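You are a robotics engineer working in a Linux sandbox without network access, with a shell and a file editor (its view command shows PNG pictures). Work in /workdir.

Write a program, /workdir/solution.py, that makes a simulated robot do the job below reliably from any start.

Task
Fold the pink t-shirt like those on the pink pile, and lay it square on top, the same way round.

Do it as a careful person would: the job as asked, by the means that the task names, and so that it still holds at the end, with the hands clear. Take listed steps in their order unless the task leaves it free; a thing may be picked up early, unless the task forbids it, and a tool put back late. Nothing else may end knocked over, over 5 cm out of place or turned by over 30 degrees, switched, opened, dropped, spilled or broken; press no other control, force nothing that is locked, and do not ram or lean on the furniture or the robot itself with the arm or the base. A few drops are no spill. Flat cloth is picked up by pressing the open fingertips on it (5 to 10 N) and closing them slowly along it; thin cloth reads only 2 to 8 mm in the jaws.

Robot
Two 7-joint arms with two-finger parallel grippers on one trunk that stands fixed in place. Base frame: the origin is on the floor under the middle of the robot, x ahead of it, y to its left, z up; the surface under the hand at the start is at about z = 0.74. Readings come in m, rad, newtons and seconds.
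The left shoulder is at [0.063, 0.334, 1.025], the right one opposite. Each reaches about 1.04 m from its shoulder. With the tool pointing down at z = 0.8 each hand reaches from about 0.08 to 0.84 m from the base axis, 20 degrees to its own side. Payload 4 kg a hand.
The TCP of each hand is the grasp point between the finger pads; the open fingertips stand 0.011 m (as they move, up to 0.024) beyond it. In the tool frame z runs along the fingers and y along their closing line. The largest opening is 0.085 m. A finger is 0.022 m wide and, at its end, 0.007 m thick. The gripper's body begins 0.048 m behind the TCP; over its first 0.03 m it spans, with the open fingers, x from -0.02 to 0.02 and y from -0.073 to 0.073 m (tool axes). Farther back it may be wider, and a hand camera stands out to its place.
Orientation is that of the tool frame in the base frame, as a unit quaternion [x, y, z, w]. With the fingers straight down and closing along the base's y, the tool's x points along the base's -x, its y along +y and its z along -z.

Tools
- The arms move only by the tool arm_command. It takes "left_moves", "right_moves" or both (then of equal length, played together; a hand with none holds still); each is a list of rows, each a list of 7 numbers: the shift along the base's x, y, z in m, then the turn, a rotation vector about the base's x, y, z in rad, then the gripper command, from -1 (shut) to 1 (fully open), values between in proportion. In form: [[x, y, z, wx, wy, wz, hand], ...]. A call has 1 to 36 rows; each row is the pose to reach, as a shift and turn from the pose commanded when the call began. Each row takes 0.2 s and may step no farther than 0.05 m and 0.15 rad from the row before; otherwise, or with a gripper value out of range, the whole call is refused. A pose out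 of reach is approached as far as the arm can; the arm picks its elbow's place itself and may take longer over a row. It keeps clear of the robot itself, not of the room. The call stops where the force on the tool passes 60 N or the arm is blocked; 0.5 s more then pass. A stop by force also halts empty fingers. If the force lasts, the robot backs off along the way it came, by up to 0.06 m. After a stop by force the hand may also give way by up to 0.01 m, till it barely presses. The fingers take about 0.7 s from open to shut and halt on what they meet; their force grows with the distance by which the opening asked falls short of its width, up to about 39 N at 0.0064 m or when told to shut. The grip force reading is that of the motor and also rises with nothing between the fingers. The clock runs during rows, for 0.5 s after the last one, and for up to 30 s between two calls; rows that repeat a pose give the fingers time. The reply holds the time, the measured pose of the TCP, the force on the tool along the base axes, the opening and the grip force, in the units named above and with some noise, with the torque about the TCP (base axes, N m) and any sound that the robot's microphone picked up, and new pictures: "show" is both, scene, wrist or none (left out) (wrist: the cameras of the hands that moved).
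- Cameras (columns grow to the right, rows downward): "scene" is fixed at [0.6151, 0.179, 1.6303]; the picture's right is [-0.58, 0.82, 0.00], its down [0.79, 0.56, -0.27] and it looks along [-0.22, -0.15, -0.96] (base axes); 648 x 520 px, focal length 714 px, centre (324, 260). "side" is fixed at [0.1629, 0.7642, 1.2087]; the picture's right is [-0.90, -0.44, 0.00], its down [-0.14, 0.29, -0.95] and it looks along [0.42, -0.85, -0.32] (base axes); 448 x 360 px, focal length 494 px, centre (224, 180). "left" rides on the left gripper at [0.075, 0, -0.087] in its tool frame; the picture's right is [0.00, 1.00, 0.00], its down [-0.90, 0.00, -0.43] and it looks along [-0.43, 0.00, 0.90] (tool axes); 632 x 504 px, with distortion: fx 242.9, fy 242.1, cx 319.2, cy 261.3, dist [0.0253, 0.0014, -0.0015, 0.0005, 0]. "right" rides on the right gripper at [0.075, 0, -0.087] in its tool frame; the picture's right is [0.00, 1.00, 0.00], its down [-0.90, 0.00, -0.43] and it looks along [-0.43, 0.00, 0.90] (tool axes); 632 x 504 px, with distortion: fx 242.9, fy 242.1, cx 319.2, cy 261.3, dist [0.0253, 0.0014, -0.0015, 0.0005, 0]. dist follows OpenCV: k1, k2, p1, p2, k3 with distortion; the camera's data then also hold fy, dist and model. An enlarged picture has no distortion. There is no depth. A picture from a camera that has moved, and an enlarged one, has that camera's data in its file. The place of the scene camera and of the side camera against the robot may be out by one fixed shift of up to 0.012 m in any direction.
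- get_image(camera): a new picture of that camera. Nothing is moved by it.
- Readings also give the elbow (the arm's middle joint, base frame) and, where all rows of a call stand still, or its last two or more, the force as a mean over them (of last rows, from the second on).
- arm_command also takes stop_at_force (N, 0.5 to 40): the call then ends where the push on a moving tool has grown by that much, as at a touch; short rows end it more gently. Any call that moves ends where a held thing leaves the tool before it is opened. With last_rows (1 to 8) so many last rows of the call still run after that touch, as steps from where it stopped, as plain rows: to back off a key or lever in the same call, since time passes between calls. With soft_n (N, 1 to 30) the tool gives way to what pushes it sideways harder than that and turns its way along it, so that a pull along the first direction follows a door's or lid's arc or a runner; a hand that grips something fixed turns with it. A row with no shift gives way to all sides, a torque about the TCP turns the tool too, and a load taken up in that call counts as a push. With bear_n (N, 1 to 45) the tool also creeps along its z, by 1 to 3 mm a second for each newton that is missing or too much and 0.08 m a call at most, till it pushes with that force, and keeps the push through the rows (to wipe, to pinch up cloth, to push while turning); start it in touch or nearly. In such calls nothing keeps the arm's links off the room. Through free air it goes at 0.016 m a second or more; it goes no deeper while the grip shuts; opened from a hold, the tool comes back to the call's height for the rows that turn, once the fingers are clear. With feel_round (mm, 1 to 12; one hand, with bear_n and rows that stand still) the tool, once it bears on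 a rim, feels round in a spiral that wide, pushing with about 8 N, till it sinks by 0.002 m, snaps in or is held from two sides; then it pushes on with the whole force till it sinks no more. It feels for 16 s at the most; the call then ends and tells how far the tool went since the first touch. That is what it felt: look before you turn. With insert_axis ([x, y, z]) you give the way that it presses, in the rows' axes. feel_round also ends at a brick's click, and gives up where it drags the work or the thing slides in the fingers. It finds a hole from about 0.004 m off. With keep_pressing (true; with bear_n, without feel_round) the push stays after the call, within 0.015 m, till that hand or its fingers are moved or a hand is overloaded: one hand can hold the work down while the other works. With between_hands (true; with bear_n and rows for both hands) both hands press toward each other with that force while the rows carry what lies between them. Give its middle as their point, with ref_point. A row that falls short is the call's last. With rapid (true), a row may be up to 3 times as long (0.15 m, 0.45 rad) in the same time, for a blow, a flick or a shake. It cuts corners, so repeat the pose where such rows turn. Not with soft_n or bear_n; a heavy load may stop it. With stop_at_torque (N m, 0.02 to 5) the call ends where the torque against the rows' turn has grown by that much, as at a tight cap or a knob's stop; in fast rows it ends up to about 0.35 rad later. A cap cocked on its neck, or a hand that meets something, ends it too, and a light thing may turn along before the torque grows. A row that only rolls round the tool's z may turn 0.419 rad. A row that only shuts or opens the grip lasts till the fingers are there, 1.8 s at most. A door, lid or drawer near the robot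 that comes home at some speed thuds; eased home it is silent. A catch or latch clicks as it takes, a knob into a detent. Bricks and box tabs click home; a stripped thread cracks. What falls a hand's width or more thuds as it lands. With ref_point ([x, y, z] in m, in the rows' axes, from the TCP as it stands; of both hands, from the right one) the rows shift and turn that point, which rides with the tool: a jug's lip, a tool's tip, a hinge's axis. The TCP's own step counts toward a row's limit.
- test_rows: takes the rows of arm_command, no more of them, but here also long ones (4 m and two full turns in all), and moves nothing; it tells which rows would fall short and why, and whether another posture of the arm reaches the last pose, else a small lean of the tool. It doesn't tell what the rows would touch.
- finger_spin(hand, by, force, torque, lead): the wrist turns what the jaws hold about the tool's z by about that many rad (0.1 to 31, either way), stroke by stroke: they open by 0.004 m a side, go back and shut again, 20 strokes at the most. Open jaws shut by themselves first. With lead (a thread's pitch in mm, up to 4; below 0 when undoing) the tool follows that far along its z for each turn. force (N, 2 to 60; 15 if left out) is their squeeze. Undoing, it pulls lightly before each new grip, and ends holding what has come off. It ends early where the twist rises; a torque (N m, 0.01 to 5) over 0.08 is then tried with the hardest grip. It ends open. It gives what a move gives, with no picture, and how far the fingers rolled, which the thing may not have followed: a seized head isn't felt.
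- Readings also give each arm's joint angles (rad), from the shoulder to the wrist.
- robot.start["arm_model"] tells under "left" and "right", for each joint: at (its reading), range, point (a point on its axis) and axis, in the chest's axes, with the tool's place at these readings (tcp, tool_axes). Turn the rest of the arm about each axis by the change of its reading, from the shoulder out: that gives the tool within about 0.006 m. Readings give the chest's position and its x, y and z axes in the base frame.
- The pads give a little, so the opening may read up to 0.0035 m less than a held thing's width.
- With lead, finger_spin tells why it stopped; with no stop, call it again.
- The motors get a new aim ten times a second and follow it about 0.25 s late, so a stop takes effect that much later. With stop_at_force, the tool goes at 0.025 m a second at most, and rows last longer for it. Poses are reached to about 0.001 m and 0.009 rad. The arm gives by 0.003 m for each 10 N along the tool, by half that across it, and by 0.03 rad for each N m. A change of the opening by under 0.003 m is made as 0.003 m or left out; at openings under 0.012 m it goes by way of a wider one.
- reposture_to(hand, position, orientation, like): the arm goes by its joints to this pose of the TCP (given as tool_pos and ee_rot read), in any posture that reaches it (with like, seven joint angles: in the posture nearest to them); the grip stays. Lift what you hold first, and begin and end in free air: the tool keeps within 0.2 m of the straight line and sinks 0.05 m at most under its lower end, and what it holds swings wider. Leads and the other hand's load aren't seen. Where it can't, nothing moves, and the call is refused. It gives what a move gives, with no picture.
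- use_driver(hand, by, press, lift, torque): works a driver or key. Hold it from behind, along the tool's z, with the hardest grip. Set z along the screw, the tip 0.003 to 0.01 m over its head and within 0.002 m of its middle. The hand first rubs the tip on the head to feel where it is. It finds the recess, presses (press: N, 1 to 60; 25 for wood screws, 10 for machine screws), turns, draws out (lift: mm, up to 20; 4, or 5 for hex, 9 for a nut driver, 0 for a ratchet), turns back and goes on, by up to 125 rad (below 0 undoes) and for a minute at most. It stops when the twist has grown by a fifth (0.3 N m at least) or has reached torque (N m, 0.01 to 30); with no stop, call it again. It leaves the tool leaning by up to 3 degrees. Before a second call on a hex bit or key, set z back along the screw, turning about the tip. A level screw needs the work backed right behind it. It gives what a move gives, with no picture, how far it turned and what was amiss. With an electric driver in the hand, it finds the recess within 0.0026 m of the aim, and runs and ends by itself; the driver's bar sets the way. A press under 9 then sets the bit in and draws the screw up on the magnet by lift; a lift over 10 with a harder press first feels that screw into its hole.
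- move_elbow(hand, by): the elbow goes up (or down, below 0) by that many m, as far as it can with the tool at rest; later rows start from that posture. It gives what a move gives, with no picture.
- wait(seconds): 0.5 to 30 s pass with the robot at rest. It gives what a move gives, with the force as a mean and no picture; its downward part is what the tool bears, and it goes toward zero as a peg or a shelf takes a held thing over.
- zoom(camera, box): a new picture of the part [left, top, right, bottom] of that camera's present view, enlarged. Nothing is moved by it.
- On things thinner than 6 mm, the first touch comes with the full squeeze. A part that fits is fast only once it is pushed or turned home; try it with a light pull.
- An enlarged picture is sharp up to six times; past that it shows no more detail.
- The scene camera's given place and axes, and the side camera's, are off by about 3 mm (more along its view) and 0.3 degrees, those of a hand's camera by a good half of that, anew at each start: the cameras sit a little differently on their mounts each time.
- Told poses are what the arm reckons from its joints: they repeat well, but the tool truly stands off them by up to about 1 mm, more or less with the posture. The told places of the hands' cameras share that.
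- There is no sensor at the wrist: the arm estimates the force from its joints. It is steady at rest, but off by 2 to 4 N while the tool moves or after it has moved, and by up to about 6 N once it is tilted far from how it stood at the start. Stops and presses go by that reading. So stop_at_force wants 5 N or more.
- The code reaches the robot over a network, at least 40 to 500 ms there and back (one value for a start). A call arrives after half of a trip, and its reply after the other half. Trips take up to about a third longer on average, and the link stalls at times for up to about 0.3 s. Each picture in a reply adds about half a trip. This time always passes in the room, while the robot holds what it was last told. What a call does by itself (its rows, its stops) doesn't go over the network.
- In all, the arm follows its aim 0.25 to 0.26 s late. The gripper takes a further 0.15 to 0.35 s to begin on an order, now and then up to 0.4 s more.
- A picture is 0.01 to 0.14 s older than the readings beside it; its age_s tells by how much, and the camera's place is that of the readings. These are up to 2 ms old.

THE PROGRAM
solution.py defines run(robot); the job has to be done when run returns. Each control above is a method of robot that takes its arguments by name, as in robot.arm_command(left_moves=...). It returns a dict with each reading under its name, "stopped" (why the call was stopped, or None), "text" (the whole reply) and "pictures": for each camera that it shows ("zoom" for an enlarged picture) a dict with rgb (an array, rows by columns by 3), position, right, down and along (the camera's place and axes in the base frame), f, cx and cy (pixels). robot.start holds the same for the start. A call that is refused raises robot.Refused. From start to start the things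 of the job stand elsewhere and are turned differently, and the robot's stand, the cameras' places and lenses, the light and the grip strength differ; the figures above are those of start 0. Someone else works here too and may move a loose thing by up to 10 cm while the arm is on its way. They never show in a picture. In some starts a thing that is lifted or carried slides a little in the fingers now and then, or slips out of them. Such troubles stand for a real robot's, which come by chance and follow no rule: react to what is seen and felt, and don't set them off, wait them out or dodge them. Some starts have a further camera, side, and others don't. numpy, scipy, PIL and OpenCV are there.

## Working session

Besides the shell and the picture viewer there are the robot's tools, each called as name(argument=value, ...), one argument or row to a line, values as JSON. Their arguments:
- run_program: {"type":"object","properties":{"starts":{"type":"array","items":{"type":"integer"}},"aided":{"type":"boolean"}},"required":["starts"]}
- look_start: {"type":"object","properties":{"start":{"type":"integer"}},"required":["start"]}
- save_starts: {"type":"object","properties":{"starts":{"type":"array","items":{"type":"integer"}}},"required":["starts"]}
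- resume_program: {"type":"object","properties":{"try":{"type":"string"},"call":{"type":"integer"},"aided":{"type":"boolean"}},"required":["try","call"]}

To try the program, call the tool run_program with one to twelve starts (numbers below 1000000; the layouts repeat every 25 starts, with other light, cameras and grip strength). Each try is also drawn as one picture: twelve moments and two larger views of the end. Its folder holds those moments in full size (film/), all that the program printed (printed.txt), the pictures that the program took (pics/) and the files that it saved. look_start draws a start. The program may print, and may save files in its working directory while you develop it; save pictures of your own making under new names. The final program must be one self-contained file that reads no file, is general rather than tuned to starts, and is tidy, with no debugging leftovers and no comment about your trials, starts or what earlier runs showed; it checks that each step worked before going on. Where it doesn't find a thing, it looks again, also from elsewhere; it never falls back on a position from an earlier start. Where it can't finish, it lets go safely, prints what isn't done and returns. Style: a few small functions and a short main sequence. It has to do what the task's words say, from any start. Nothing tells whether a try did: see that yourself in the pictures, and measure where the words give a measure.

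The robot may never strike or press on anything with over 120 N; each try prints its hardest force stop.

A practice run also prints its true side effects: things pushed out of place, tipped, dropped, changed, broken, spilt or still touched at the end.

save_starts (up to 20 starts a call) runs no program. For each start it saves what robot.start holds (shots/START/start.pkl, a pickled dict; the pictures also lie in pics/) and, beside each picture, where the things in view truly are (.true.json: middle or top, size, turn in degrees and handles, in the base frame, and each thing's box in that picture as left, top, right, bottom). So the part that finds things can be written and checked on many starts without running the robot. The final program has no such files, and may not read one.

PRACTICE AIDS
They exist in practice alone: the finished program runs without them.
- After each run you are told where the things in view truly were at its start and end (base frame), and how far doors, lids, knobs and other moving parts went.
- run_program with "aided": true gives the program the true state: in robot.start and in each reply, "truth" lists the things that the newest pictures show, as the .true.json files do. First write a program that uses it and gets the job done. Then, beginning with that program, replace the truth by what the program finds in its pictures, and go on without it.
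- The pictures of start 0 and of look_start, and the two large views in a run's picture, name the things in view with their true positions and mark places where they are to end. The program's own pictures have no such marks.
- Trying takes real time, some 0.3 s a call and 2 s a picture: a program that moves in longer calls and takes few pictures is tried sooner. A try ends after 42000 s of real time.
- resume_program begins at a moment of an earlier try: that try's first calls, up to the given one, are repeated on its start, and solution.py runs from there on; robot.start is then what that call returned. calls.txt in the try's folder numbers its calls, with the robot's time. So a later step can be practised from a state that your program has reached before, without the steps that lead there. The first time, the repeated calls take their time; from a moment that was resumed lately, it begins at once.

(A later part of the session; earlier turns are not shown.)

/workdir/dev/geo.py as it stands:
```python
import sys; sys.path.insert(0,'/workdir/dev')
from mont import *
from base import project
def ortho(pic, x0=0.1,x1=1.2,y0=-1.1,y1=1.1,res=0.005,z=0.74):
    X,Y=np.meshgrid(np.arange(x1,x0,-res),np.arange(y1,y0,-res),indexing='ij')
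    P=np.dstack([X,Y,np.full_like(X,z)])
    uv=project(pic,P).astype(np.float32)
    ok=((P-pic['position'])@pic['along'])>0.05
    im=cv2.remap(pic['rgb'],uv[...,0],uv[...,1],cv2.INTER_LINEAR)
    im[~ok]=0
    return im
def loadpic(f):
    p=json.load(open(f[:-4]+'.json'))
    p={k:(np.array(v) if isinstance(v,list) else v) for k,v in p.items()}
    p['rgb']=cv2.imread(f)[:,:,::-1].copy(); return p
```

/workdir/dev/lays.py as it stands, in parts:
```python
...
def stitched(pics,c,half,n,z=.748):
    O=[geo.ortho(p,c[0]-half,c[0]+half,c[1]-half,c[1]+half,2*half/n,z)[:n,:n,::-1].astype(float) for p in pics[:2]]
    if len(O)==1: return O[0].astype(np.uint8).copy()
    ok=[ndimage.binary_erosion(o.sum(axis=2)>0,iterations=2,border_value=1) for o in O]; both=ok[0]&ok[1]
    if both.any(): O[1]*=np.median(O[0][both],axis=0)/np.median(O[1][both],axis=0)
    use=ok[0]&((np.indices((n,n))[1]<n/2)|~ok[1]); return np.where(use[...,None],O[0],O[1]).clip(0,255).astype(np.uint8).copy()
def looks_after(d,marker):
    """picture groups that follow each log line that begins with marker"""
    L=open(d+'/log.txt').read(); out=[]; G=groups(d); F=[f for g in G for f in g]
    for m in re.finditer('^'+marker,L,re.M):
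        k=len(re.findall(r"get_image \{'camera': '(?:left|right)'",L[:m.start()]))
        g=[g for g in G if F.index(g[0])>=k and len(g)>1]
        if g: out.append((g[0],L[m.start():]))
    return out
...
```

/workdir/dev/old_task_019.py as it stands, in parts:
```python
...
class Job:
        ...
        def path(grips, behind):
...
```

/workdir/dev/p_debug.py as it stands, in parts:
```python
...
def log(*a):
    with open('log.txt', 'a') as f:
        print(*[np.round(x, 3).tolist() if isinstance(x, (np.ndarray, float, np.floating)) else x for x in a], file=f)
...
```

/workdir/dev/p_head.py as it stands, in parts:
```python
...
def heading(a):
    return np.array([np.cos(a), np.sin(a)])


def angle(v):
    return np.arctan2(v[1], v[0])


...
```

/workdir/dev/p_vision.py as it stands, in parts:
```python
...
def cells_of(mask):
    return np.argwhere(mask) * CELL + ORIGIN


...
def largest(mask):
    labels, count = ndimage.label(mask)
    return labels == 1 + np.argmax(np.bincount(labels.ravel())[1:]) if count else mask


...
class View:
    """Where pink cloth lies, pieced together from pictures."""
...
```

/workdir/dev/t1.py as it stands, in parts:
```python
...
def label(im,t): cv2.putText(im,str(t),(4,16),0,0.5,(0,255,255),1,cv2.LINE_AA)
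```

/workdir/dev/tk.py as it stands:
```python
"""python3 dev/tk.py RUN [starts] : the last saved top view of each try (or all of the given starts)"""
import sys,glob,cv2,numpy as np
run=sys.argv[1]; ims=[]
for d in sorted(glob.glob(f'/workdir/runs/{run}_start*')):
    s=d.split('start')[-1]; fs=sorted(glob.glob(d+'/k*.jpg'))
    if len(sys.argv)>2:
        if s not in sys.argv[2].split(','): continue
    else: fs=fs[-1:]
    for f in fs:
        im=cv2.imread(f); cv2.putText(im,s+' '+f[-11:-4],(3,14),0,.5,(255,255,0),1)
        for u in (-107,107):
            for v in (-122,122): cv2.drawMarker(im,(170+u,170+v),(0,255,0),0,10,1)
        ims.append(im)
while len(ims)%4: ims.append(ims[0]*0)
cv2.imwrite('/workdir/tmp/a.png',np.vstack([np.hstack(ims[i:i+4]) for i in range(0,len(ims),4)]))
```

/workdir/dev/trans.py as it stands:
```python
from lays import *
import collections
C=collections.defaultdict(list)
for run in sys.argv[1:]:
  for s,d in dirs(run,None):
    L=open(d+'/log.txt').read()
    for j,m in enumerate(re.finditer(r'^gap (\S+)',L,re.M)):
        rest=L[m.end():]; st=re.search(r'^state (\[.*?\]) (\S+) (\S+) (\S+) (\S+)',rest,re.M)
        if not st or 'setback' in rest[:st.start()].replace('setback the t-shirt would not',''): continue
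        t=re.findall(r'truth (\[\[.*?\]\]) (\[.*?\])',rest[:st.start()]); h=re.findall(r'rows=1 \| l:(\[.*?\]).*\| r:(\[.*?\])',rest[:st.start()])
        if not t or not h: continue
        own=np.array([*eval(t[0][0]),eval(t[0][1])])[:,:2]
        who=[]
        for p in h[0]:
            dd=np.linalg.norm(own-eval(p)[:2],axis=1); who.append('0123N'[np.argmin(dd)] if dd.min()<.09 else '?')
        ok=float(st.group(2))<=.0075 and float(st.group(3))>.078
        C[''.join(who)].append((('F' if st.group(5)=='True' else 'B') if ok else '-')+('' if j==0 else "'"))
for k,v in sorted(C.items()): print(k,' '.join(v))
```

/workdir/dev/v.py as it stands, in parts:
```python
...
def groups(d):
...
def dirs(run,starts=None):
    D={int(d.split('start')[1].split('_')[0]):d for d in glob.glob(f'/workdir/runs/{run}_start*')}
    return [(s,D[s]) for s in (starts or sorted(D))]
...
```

View /workdir/tmp/a.png

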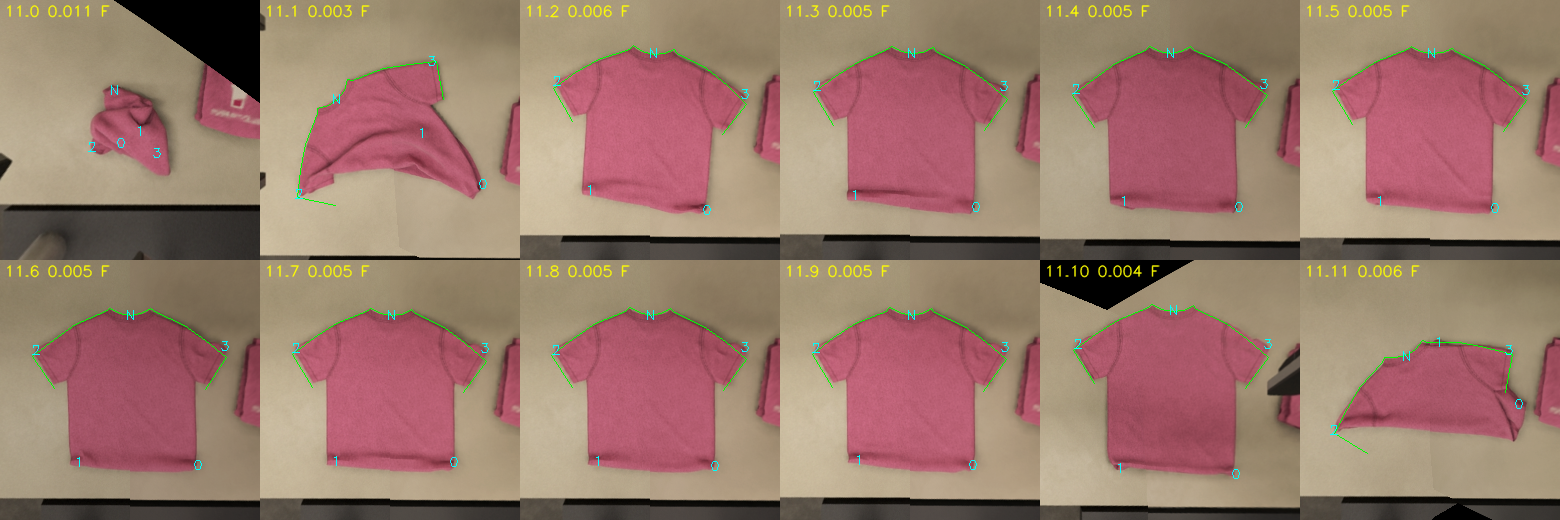

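```bash
cd /workdir/dev; cat > hemlen.py <<'EOF'
from lays import *
for run in sys.argv[1:]:
  for s,d in dirs(run,None):
    L=open(d+'/log.txt').read(); top=eval(re.search(r'^pile (\[[^]]*\])',L,re.M).group(1))[3]
    for m in re.finditer(r'^hem .*',L,re.M):
        T=r'truth (\[\[.*?\]\]) (\[.*?\]) (\S+)'
        a=re.findall(T,L[:m.start()]); rest=L[m.end():]; b=re.search(T,rest); st=re.search(r'^state (\[.*?\]) (\S+) (\S+) (\S+)',rest,re.M)
        if not (a and b and st): continue
        def ln(t):
            o=np.array(eval(t[0]))[:,:2]; n=np.array(eval(t[1]))[:2]; al=heading(angle(o[3]-o[2])+np.pi/2); return np.round((n-o[:2])@al,3), t[2]
        print(run,s,'top',top,'after hang',*ln(a[-1]),'after pull',*ln(b.groups()),'area',st.group(3),'match',st.group(4),'collar seen-true',round(eval(st.group(1))[0]-eval(b.group(2))[0],3))
EOF
python3 hemlen.py 019 021; python3 trans.py 015 017 019 021
```

```text
019 202 top 0.772 after hang [0.452 0.439] 0.91 after pull [0.474 0.448] 0.96 area 0.177 match 1.0 collar seen-true 0.018
019 206 top 0.775 after hang [0.452 0.423] 0.95 after pull [0.458 0.403] 0.92 area 0.168 match 0.549 collar seen-true 0.015
019 206 top 0.775 after hang [0.444 0.422] 0.94 after pull [0.449 0.421] 0.93 area 0.17 match 0.817 collar seen-true 0.016
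019 208 top 0.778 after hang [0.469 0.435] 0.94 after pull [0.471 0.458] 0.97 area 0.178 match 0.78 collar seen-true 0.02
019 209 top 0.775 after hang [0.464 0.45 ] 0.95 after pull [0.462 0.457] 0.94 area 0.172 match 1.0 collar seen-true 0.016
019 210 top 0.77 after hang [0.455 0.413] 0.91 after pull [0.46  0.457] 0.96 area 0.173 match 1.0 collar seen-true 0.019
019 216 top 0.775 after hang [0.466 0.463] 0.95 after pull [0.469 0.468] 0.96 area 0.175 match 1.0 collar seen-true 0.012
019 216 top 0.775 after hang [0.37  0.408] 0.83 after pull [0.443 0.44 ] 0.94 area 0.17 match 1.0 collar seen-true 0.018
019 216 top 0.775 after hang [0.421 0.414] 0.9 after pull [0.461 0.453] 0.94 area 0.172 match 1.0 collar seen-true 0.014
019 218 top 0.775 after hang [0.468 0.455] 0.94 after pull [0.459 0.437] 0.95 area 0.172 match 0.988 collar seen-true 0.015
019 220 top 0.778 after hang [0.455 0.432] 0.94 after pull [0.459 0.427] 0.93 area 0.168 match 0.707 collar seen-true 0.014
019 220 top 0.778 after hang [0.416 0.433] 0.87 after pull [0.463 0.457] 0.94 area 0.17 match 1.0 collar seen-true 0.018
019 221 top 0.77 after hang [0.439 0.431] 0.93 after pull [0.44  0.416] 0.92 area 0.167 match 0.963 collar seen-true 0.015
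019 222 top 0.775 after hang [0.434 0.439] 0.93 after pull [0.441 0.461] 0.95 area 0.172 match 1.0 collar seen-true 0.015
019 223 top 0.772 after hang [0.467 0.433] 0.95 after pull [0.464 0.43 ] 0.96 area 0.173 match 0.963 collar seen-true 0.017
019 224 top 0.772 after hang [0.466 0.424] 0.95 after pull [0.455 0.427] 0.93 area 0.168 match 0.902 collar seen-true 0.015
021 0 top 0.775 after hang [0.45  0.428] 0.92 after pull [0.435 0.415] 0.92 area 0.168 match 0.927 collar seen-true 0.016
021 1 top 0.775 after hang [0.431 0.443] 0.91 after pull [0.447 0.453] 0.94 area 0.172 match 1.0 collar seen-true 0.021
021 2 top 0.775 after hang [0.467 0.453] 0.95 after pull [0.449 0.46 ] 0.94 area 0.173 match 1.0 collar seen-true 0.019
021 2 top 0.775 after hang [0.418 0.358] 0.89 after pull [0.466 0.404] 0.93 area 0.172 match 0.805 collar seen-true 0.021
021 2 top 0.775 after hang [0.424 0.449] 0.92 after pull [0.415 0.45 ] 0.92 area 0.169 match 0.841 collar seen-true 0.024
021 3 top 0.772 after hang [0.454 0.449] 0.94 after pull [0.465 0.461] 0.97 area 0.177 match 0.988 collar seen-true 0.017
021 3 top 0.772 after hang [0.327 0.393] 0.78 after pull [0.455 0.447] 0.95 area 0.172 match 1.0 collar seen-true 0.017
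021 5 top 0.775 after hang [0.439 0.455] 0.93 after pull [0.432 0.46 ] 0.92 area 0.168 match 0.902 collar seen-true 0.013
021 5 top 0.775 after hang [0.465 0.468] 0.96 after pull [0.454 0.463] 0.96 area 0.173 match 1.0 collar seen-true 0.014
021 7 top 0.772 after hang [0.469 0.459] 0.96 after pull [0.471 0.464] 0.97 area 0.174 match 1.0 collar seen-true 0.017
021 7 top 0.772 after hang [0.482 0.438] 0.94 after pull [0.479 0.447] 0.97 area 0.175 match 1.0 collar seen-true 0.017
021 8 top 0.775 after hang [0.423 0.442] 0.94 after pull [0.422 0.448] 0.92 area 0.169 match 1.0 collar seen-true 0.015
021 8 top 0.775 after hang [0.477 0.452] 0.97 after pull [0.467 0.457] 0.97 area 0.177 match 1.0 collar seen-true 0.014
021 11 top 0.768 after hang [0.426 0.398] 0.91 after pull [0.422 0.39 ] 0.88 area 0.16 match 0.0 collar seen-true 0.018
021 11 top 0.768 after hang [0.424 0.405] 0.91 after pull [0.428 0.395] 0.9 area 0.164 match 0.439 collar seen-true 0.017
021 11 top 0.768 after hang [0.431 0.424] 0.95 after pull [0.432 0.406] 0.92 area 0.167 match 0.549 collar seen-true 0.019
021 11 top 0.768 after hang [0.428 0.429] 0.93 after pull [0.423 0.412] 0.91 area 0.166 match 0.451 collar seen-true 0.019
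021 11 top 0.768 after hang [0.425 0.411] 0.92 after pull [0.42  0.404] 0.91 area 0.165 match 0.512 collar seen-true 0.019
021 11 top 0.768 after hang [0.423 0.411] 0.94 after pull [0.409 0.405] 0.91 area 0.165 match 0.0 collar seen-true 0.017
021 11 top 0.768 after hang [0.416 0.41 ] 0.93 after pull [0.421 0.404] 0.91 area 0.165 match 0.439 collar seen-true 0.019
021 11 top 0.768 after hang [0.416 0.411] 0.94 after pull [0.417 0.401] 0.91 area 0.165 match 0.293 collar seen-true 0.019
021 11 top 0.768 after hang [0.46  0.451] 0.97 after pull [0.454 0.438] 0.93 area 0.17 match 0.976 collar seen-true 0.016
021 11 top 0.768 after hang [0.4   0.387] 0.9 after pull [0.393 0.383] 0.88 area 0.16 match 0.0 collar seen-true 0.02
021 11 top 0.768 after hang [0.432 0.413] 0.93 after pull [0.46  0.452] 0.97 area 0.177 match 0.963 collar seen-true 0.018
021 11 top 0.768 after hang [0.399 0.418] 0.86 after pull [0.433 0.434] 0.92 area 0.168 match 1.0 collar seen-true 0.021
021 12 top 0.775 after hang [0.39  0.387] 0.89 after pull [0.459 0.459] 0.97 area 0.174 match 1.0 collar seen-true 0.016
021 12 top 0.775 after hang [0.368 0.388] 0.83 after pull [0.449 0.469] 0.96 area 0.174 match 1.0 collar seen-true 0.018
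021 13 top 0.775 after hang [0.46  0.445] 0.93 after pull [0.46  0.462] 0.96 area 0.175 match 1.0 collar seen-true 0.016
021 13 top 0.775 after hang [0.468 0.438] 0.94 after pull [0.466 0.444] 0.94 area 0.171 match 0.866 collar seen-true 0.017
021 14 top 0.772 after hang [0.403 0.336] 0.84 after pull [0.39  0.361] 0.87 area 0.159 match 0.0 collar seen-true -0.123
021 14 top 0.772 after hang [0.429 0.43 ] 0.91 after pull [0.433 0.447] 0.92 area 0.17 match 1.0 collar seen-true 0.02
021 14 top 0.772 after hang [0.482 0.405] 0.94 after pull [0.478 0.387] 0.92 area 0.169 match 0.683 collar seen-true 0.017
021 21 top 0.775 after hang [0.463 0.414] 0.94 after pull [0.461 0.412] 0.93 area 0.171 match 0.707 collar seen-true 0.019
021 21 top 0.775 after hang [0.407 0.338] 0.82 after pull [0.473 0.44 ] 0.95 area 0.173 match 1.0 collar seen-true 0.012
02 F' F' F' F' -' -' F' F' F'
12 -'
13 -' B' B' B' -' B' B' B' B' -' -' B'
20 B B B B -' B' B B' B B B B B B B B B B' B B B B B B B B B B B B B B B B' B B B B B B B B B' B B B' B B' B -' B' B B' B B -' B' -' -' B' B' B B'
23 -' -' -' -'
31 F' -' B' F' -' -' F' -' F' F' F' F'
32 -'
3? -' -'
?0 -' -'
?1 -'
?2 -' -'
?3 -' B' -' -' B
?N -' -'
N0 -' -'
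N1 -' - -' -' -' -'
N? -'
```

```bash
cd /workdir/dev; python3 st.py 021 13,14 3:18 
```

```text
(no output)
```

View /workdir/tmp/a.png

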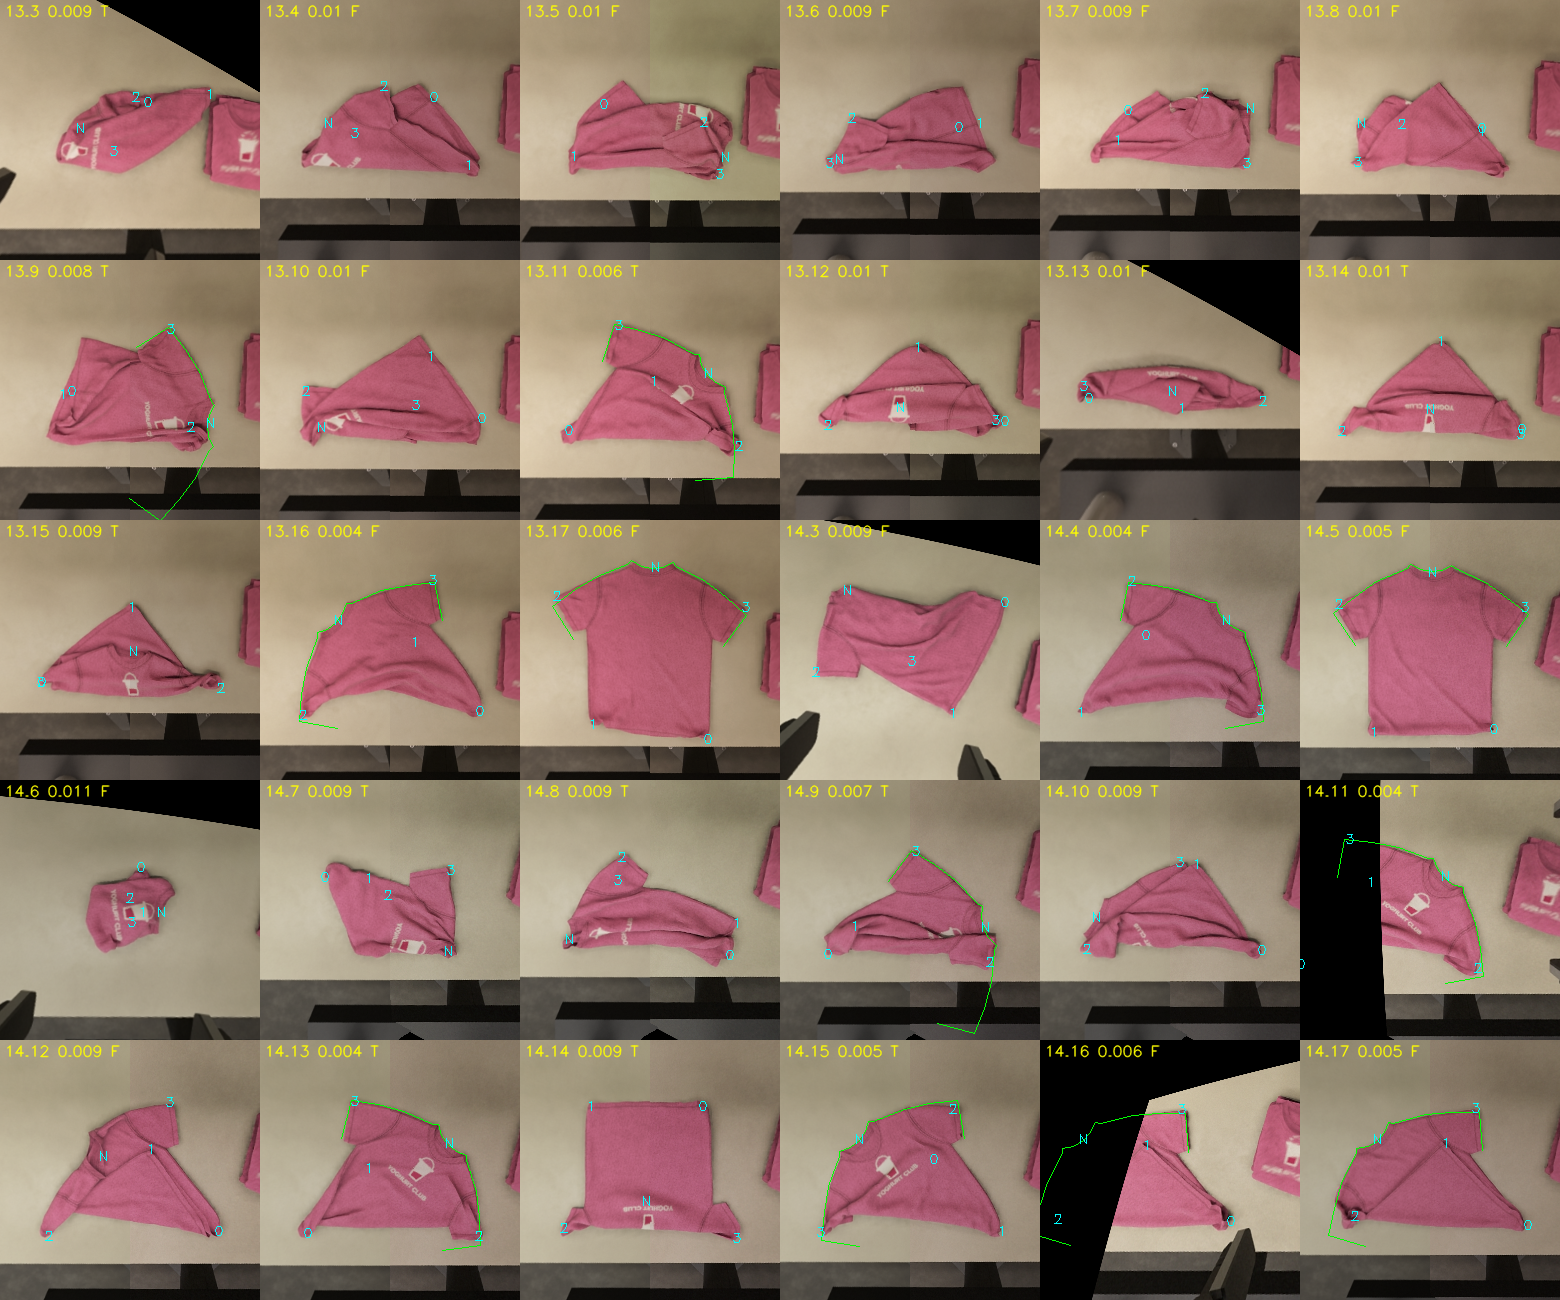

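```bash
cd /workdir/dev; cat > hems.py <<'EOF'
"""python3 hems.py RUN starts count: hem after each shoulder hang (left) and after the pull (right)"""
from lays import *
run=sys.argv[1]; starts=[int(s) for s in sys.argv[2].split(',')] if sys.argv[2] else None; most=int(sys.argv[3]); ims=[]
for s,d in dirs(run,starts):
    L=open(d+'/log.txt').read(); pile=np.array(eval(re.search(r'^pile (\[[^]]*\])',L,re.M).group(1)))
    for pair in list(zip(looks_after(d,'shoulder hang'),looks_after(d,'hem ')))[:most]:
        for g,rest in pair:
            pics=[loadpic(f) for f in g]; c=cells_of(largest(View(pics,.748,pile).cloth)); low=c[c[:,0]<c[:,0].min()+.1]
            im=stitched(pics,np.array([c[:,0].min()+.06,(low[:,1].min()+low[:,1].max())/2]),.21,480,.748)[135:345].copy(); label(im,f'{s} #{os.path.basename(g[0])[:3]}'); ims.append(im)
while len(ims)%4: ims.append(ims[0]*0)
cv2.imwrite('/workdir/tmp/a.png',np.vstack([np.hstack(ims[i:i+4]) for i in range(0,len(ims),4)]))
EOF
python3 hems.py 021 11 12; cp ../tmp/a.png ../tmp/b.png; python3 hems.py 020 "" 1; grep -A9 "^shoulder hang" ../runs/021_start11/log.txt | sed -n 12,32p | sed -E 's/ e\[[^]]*\] q \[[^]]*\]//g' | cut -c1-200
```

```text
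shoulder hang [-0.189, -0.09] turn 0.082
#49 t=111.3 real=1565 rows=4 rapid | l:[0.6373, 0.4092, 0.8407] F[-0.6, 1.8, -1.0] w0.0403 | r:[0.6043, 0.0063, 0.841] F[-1.9, -1.6, -0.5] w0.0396 
#50 t=113.3 real=1587 rows=3 | l:[0.6373, 0.4094, 0.7669] F[-0.1, 0.9, -1.3] w0.0403 | r:[0.6051, 0.0055, 0.7669] F[-0.1, 0.3, 0.4] w0.0396 
#51 t=115.2 real=1640 rows=3 bear_n | l:[0.6388, 0.4089, 0.7653] F[-2.2, 0.4, 6.5] w0.0029 | r:[0.6048, 0.0073, 0.7663] F[-2.0, -0.1, 7.9] w0.0029 
#52 t=118.9 real=1739 rows=11 rapid | l:[0.3658, 0.4105, 1.1837] F[0.4, 2.1, -0.3] w0.0029 | r:[0.362, 0.0289, 1.1848] F[0.3, -1.0, -2.5] w0.0029 
#53 t=122.9 real=1836 rows=16 | l:[0.7741, 0.4092, 0.7703] F[-0.3, 0.7, -1.0] w0.0029 | r:[0.7732, 0.0226, 0.7701] F[-1.3, 1.1, 0.0] w0.0029 
#54 t=124.5 real=1873 rows=1 | l:[0.7738, 0.4088, 0.7705] F[0.0, 1.5, -0.6] w0.0347 | r:[0.773, 0.0227, 0.7706] F[-1.3, -0.1, -0.7] w0.0347 
#55 t=125.7 real=1895 rows=2 | l:[0.7698, 0.4092, 0.8503] F[-0.5, -0.1, -1.4] w0.0347 | r:[0.7658, 0.0109, 0.8478] F[-0.7, -0.3, 1.4] w0.0347 
#56 t=127.2 real=1898 rows=4 rapid | l:[0.6293, 0.3999, 1.1252] F[-0.1, 0.5, -1.1] w0.0851 | r:[0.5811, 0.0064, 1.12] F[-0.7, -2.1, -0.1] w0.0851 
#57 get_image {'camera': 'left'}
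--
shoulder hang [-0.189, -0.09] turn 0.039
#68 t=149.8 real=2157 rows=4 rapid | l:[0.6266, 0.416, 0.8418] F[-0.1, 0.1, -2.6] w0.0403 | r:[0.6105, 0.0139, 0.8409] F[-1.5, -1.5, -0.2] w0.0403 
#69 t=151.8 real=2179 rows=3 | l:[0.6267, 0.4162, 0.7671] F[-0.7, 0.1, -0.6] w0.0403 | r:[0.6108, 0.013, 0.7659] F[-0.9, -0.7, -0.1] w0.0403 
#70 t=153.9 real=2243 rows=3 bear_n | l:[0.6274, 0.4154, 0.7656] F[-2.3, 0.5, 6.1] w0.0032 | r:[0.6104, 0.0158, 0.7661] F[-1.3, 0.6, 7.2] w0.0023 
#71 t=157.7 real=2366 rows=11 rapid | l:[0.3666, 0.4103, 1.1837] F[-1.0, 1.3, -0.8] w0.0029 | r:[0.3619, 0.0284, 1.1843] F[-2.0, -1.2, -1.1] w0.0023 
#72 t=161.8 real=2479 rows=16 | l:[0.7748, 0.4093, 0.7703] F[-1.4, 0.5, -0.3] w0.0029 | r:[0.773, 0.021, 0.7694] F[-0.6, 0.1, 2.6] w0.0023 
#73 t=163.3 real=2518 rows=1 | l:[0.7743, 0.4093, 0.7708] F[-0.1, 1.3, -0.1] w0.0347 | r:[0.773, 0.021, 0.7695] F[-0.5, 0.2, 2.2] w0.0353 
#74 t=165.2 real=2546 rows=2 | l:[0.7707, 0.4092, 0.851] F[0.3, 2.0, -0.2] w0.0347 | r:[0.766, 0.0108, 0.8458] F[0.0, 1.2, 1.5] w0.0353 
#75 t=167.6 real=2547 rows=4 rapid | l:[0.6305, 0.3994, 1.1235] F[-0.5, 1.1, -0.9] w0.0851 | r:[0.5812, 0.0087, 1.1231] F[-0.5, -1.3, -0.8] w0.0851 
#76 get_image {'camera': 'left'}
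```

View /workdir/tmp/b.png

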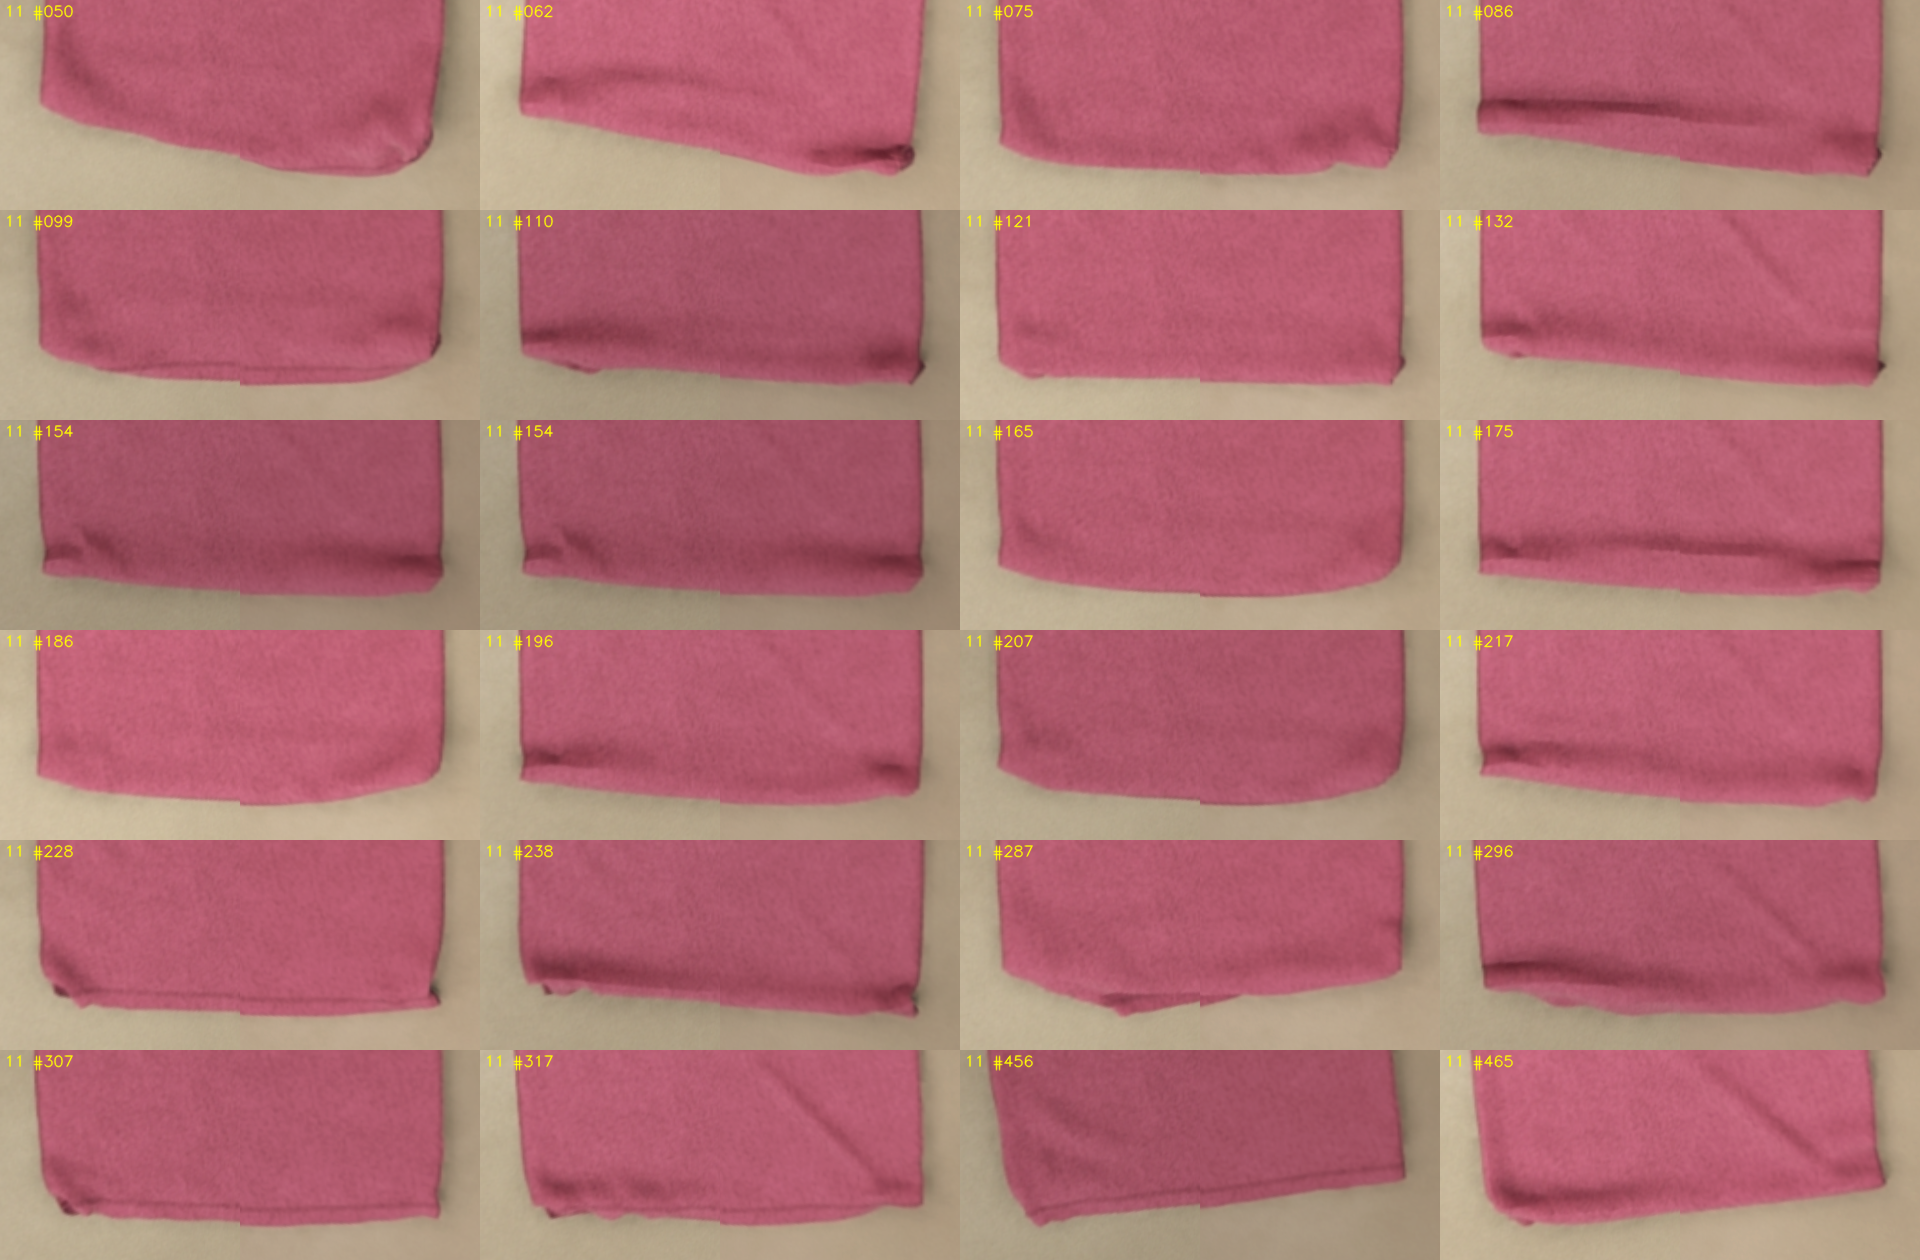

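View /workdir/tmp/a.png

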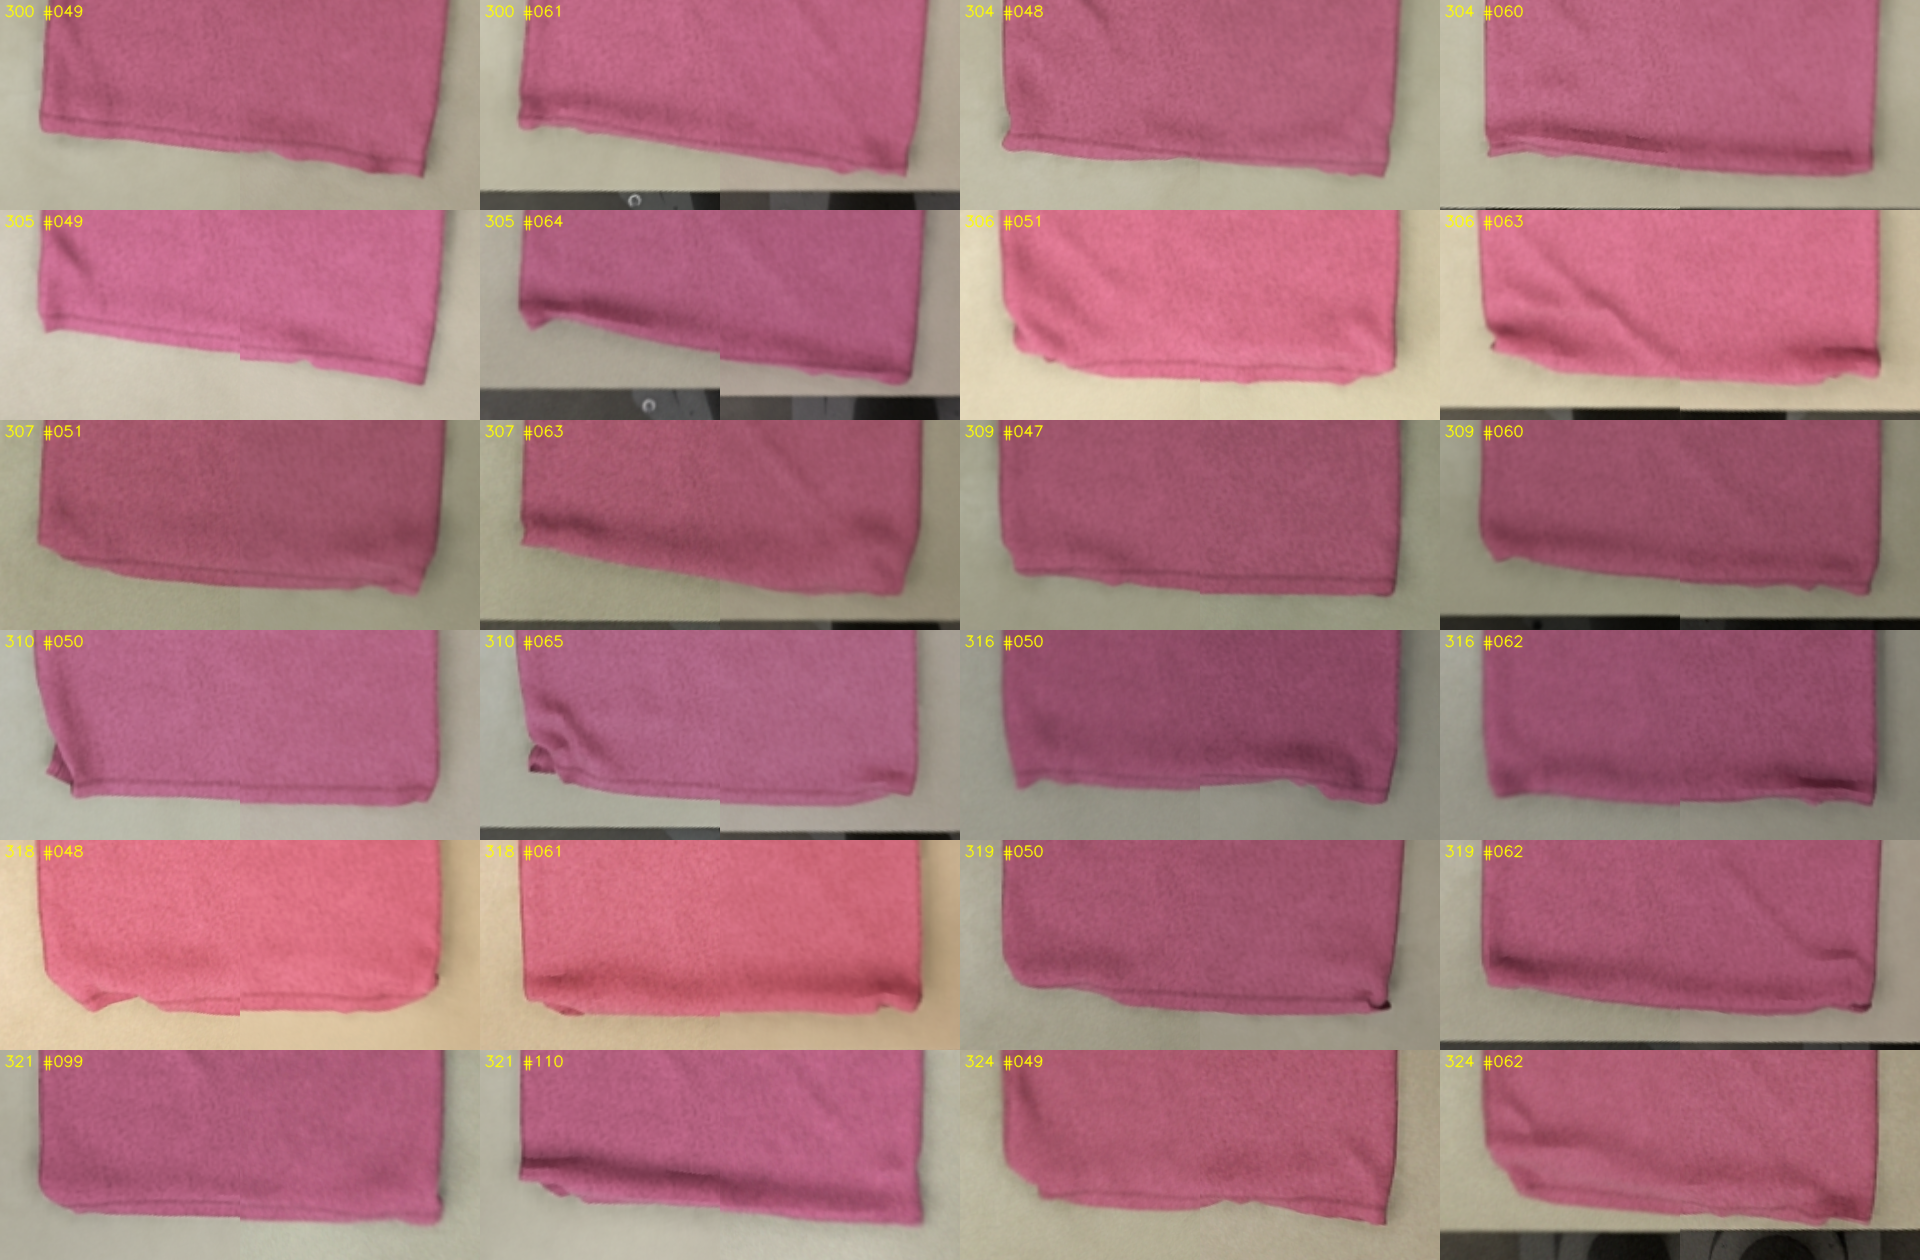

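```bash
cd /workdir; grep -E -B9 -A9 "^stack" runs/021_start2/log.txt | grep -v truth | sed -E 's/ e\[[^]]*\]//g' | cut -c1-330; grep -E "^(pile|swing|packet)" runs/021_start2/log.txt; cd dev; python3 tk.py 021 2,1,11
```

```text
#167 t=397.2 real=5288 rows=8 rapid | l:[0.4844, 0.2194, 0.8408] F[3.0, 2.8, 5.0] w0.04 q [1.4, 0.8, 1.0, 2.4, -0.1, -0.3, -0.9] | r:[0.6514, 0.2769, 0.8467] F[-0.4, 1.5, 0.0] w0.04 q [1.0, 1.3, 1.0, 0.5, -0.8, 1.1, -0.2] 
#168 move_elbow {'hand': 'left', 'by': np.float64(0.08585878454806138)}
#169 t=402.8 real=5291 rows=3 | l:[0.4839, 0.2187, 0.8337] F[3.5, 2.0, 4.5] w0.04 q [1.2, 0.7, 0.7, 2.4, -0.7, -0.4, -0.4] | r:[0.652, 0.2774, 0.8224] F[0.6, 1.9, 0.4] w0.04 q [0.9, 1.3, 0.2, 0.5, 0.0, 0.9, -0.4]  NOTE left hand out of reach, approached as far as the arm can: row 1 (row 1: the arm would meet the other arm; short
#170 t=404.7 real=5293 rows=6 bear_n | l:[0.4945, 0.2004, 0.8302] F[3.1, 2.8, 3.3] w0.0 q [1.2, 0.8, 0.7, 2.4, -0.8, -0.4, -0.3] | r:[0.6644, 0.2611, 0.8139] F[0.4, 0.8, -0.6] w0.0 q [0.9, 1.2, 0.2, 0.6, 0.0, 0.9, -0.4] 
again ('left', 0.0) ('right', 0.0)
#171 t=406.2 real=5310 rows=4 | l:[0.4837, 0.2182, 0.7741] F[3.0, 0.9, 4.1] w0.04 q [1.1, 0.9, 0.5, 2.4, -0.6, -0.6, -0.5] | r:[0.6515, 0.2778, 0.777] F[-0.7, 1.1, 0.1] w0.04 q [0.9, 1.3, 0.2, 0.5, 0.0, 0.8, -0.4] 
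#172 t=407.2 real=5332 rows=1 | l:[0.4837, 0.2186, 0.7951] F[3.0, 1.7, 0.6] w0.04 q [1.1, 0.8, 0.5, 2.4, -0.7, -0.5, -0.5] | r:[0.6515, 0.2773, 0.7969] F[1.8, -0.2, 1.4] w0.04 q [0.9, 1.3, 0.2, 0.5, 0.0, 0.9, -0.4] 
#173 t=409.1 real=5361 rows=2 | l:[0.4871, 0.2068, 0.7713] F[2.7, 1.8, 6.2] w0.04 q [1.1, 0.9, 0.5, 2.4, -0.7, -0.6, -0.5] | r:[0.6555, 0.2666, 0.7736] F[0.1, 1.3, -0.5] w0.04 q [0.9, 1.3, 0.2, 0.6, 0.0, 0.8, -0.4] 
#174 t=412.1 real=5447 rows=9 bear_n | l:[0.4977, 0.1902, 0.7707] F[2.4, 6.1, 12.0] w0.0059 q [1.1, 0.9, 0.5, 2.3, -0.7, -0.5, -0.5] | r:[0.6733, 0.2564, 0.7693] F[-2.7, -1.8, 9.7] w0.01 q [0.9, 1.3, 0.2, 0.6, 0.0, 0.8, -0.4] 
stack -1.55
grip 0.006 0.01 [0.325, 0.76, 0.258] [0.469, 0.454, 0.231]
#175 t=422.8 real=5761 rows=36 | l:[0.7148, -0.2493, 1.0333] F[3.6, 1.2, 0.5] w0.0051 q [0.4, 0.9, -0.5, 1.1, -0.2, 0.1, 1.2] | r:[0.7734, -0.4392, 1.0349] F[-1.2, 3.4, 0.2] w0.0049 q [-0.1, 0.6, 0.2, 1.2, -0.2, 0.7, -0.8] 
#176 t=426.8 real=5846 rows=13 | l:[0.4828, -0.3354, 0.8182] F[5.1, 1.9, 4.8] w0.0057 q [1.1, 1.0, 0.0, 1.5, -0.7, -0.2, 1.1] | r:[0.5426, -0.5128, 0.8239] F[-0.5, 2.0, 0.7] w0.0049 q [-0.1, 0.6, 0.2, 2.3, -0.1, -0.4, -0.8] 
#177 t=428.3 real=5873 rows=1 | l:[0.4819, -0.3348, 0.8164] F[2.2, 2.7, 2.2] w0.0356 q [1.1, 1.0, 0.0, 1.5, -0.7, -0.2, 1.1] | r:[0.5419, -0.5127, 0.8239] F[-0.9, -0.1, 1.1] w0.0348 q [-0.1, 0.6, 0.2, 2.3, -0.1, -0.4, -0.8] 
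#178 t=430.4 real=5896 rows=2 | l:[0.4625, -0.3127, 0.8815] F[2.7, 2.4, 2.2] w0.0356 q [1.1, 0.8, 0.1, 1.6, -0.8, -0.2, 1.1] | r:[0.5206, -0.5, 0.8945] F[-1.6, 0.9, 1.2] w0.0348 q [0.0, 0.4, 0.3, 2.3, -0.2, -0.2, -0.7] 
#179 t=433.7 real=5898 rows=12 rapid | l:[0.4197, 0.6193, 1.1002] F[0.5, 1.3, 0.8] w0.0853 q [-0.1, 0.4, 0.9, 1.3, -0.4, 1.6, 0.4] | r:[0.613, -0.386, 1.0935] F[0.0, 1.9, 0.0] w0.0848 q [0.0, 0.6, 0.3, 0.8, -0.2, 1.7, 0.1] 
#180 get_image {'camera': 'right'}
check [-0.096, -0.141] [0.126, 0.117] [0.036, 0.095] 0.049 [0.125, 0.03] 0.012
--
#303 get_image {'camera': 'right'}
packet [0.641, 0.138, 1.866] [0.191, 0.239] 0.891
#304 t=704.1 real=8444 rows=10 rapid | l:[0.4189, 0.6215, 1.1005] F[1.4, 0.8, 0.7] w0.0853 q [-1.0, 0.4, -0.5, 1.2, 0.2, 1.5, -0.1] | r:[0.6133, -0.3859, 1.0656] F[-0.3, 1.8, 0.1] w0.0853 q [0.3, 0.7, 0.9, 1.0, -0.5, 1.7, 0.3] 
#305 get_image {'camera': 'right'}
pile [0.613, -0.385, 0.322, 0.775]
#306 t=711.0 real=8449 rows=8 rapid | l:[0.5256, 0.2137, 0.8393] F[3.6, 2.7, 3.2] w0.0405 q [0.6, 0.7, -0.1, 2.4, 2.1, 0.9, -3.0] | r:[0.6845, 0.2631, 0.8478] F[-0.3, 1.3, -0.6] w0.0408 q [0.9, 1.3, 0.6, 0.4, -0.7, 1.0, 0.1] 
#307 t=712.5 real=8460 rows=3 | l:[0.5256, 0.2137, 0.7686] F[2.4, 2.4, 9.2] w0.0405 q [0.4, 1.0, -0.4, 2.3, 2.2, 1.3, -3.1] | r:[0.6836, 0.263, 0.7744] F[0.1, 0.7, -0.4] w0.0408 q [0.9, 1.3, 0.6, 0.5, -0.7, 0.9, 0.2] 
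#308 t=714.4 real=8496 rows=6 bear_n | l:[0.5342, 0.1965, 0.7688] F[3.0, 5.7, 13.0] w0.0051 q [0.4, 1.0, -0.4, 2.3, 2.1, 1.3, -3.0] | r:[0.6992, 0.2536, 0.7669] F[-1.3, 2.3, 2.1] w0.0049 q [0.8, 1.4, 0.6, 0.5, -0.7, 0.9, 0.2] 
stack -1.544
grip 0.005 0.005 [0.307, 0.876, 0.274] [0.753, 0.367, 0.343]
#309 t=723.8 real=8705 rows=36 | l:[0.6804, -0.1822, 1.0316] F[5.6, 3.7, 1.1] w0.0041 q [0.3, 0.8, -0.6, 1.5, 2.8, 0.3, -1.9] | r:[0.7773, -0.3353, 1.044] F[-2.2, 2.3, -0.7] w0.0041 q [0.2, 0.6, 0.6, 1.3, -0.8, 0.8, -0.0] 
#310 t=725.9 real=8749 rows=7 | l:[0.7185, -0.258, 1.0309] F[4.3, 1.9, 1.2] w0.0041 q [0.3, 1.0, -0.8, 1.1, 2.7, -0.1, -1.4] | r:[0.7695, -0.434, 1.0424] F[-1.9, 2.6, -0.6] w0.0041 q [0.1, 0.6, 0.6, 1.4, -0.9, 0.7, -0.1] 
#311 t=730.3 real=8848 rows=13 | l:[0.4848, -0.3399, 0.8169] F[5.8, 4.3, 5.2] w0.0041 q [0.6, 1.2, -0.8, 1.5, 2.4, 0.7, -1.4] | r:[0.536, -0.5052, 0.8209] F[-1.3, 1.4, -0.2] w0.0041 q [-0.9, 0.8, -0.7, 2.3, -0.6, -0.8, 0.2] 
#312 t=731.6 real=8877 rows=1 | l:[0.4837, -0.339, 0.8135] F[3.2, 3.3, 1.3] w0.0348 q [0.6, 1.2, -0.8, 1.5, 2.5, 0.7, -1.4] | r:[0.536, -0.5048, 0.8205] F[-1.5, 1.3, -0.5] w0.0351 q [-0.9, 0.8, -0.7, 2.3, -0.6, -0.8, 0.2] 
#313 t=733.6 real=8902 rows=2 | l:[0.468, -0.3103, 0.8816] F[2.8, 2.1, 0.9] w0.0348 q [0.6, 1.0, -0.8, 1.6, 2.3, 0.6, -1.4] | r:[0.51, -0.4964, 0.8891] F[-2.5, 3.1, -0.1] w0.0351 q [-0.9, 0.5, -0.8, 2.4, -0.7, -0.6, 0.2] 
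#314 t=734.9 real=8902 rows=3 | l:[0.4675, -0.3105, 1.0048] F[4.1, 2.5, 0.2] w0.0348 q [0.6, 0.8, -0.8, 1.5, 1.8, 0.5, -1.0] 
REPOSTURE clock: 741.1
left_tool_pos: [0.4201, 0.6203, 1.1049]
pile [0.613, -0.385, 0.322, 0.775] table [0.332, -0.696] [1.124, 0.6]
packet [0.758, 0.083, -3.142] [0.204, 0.254] 0.892
swing -1.3 0.06 [5.3, 5.0, 4.9, 4.0, 4.3, 5.5, 3.8, 3.2, 3.8, 6.2, 5.5, 4.8, 6.1, 5.3, 4.1, 7.9, 6.0, 5.0]
packet [0.611, 0.141, 1.893] [0.201, 0.254] 0.885
pile [0.613, -0.386, 0.343, 0.775]
packet [0.727, 0.078, 3.127] [0.192, 0.242] 0.89
swing -1.3 0 [4.6, 5.4, 6.4, 4.3, 5.1, 6.0, 3.9, 3.9, 4.7, 6.3, 6.0, 5.1, 5.8, 5.6, 4.5, 7.4, 5.9, 5.1]
packet [0.641, 0.138, 1.866] [0.191, 0.239] 0.891
pile [0.613, -0.385, 0.322, 0.775]
```

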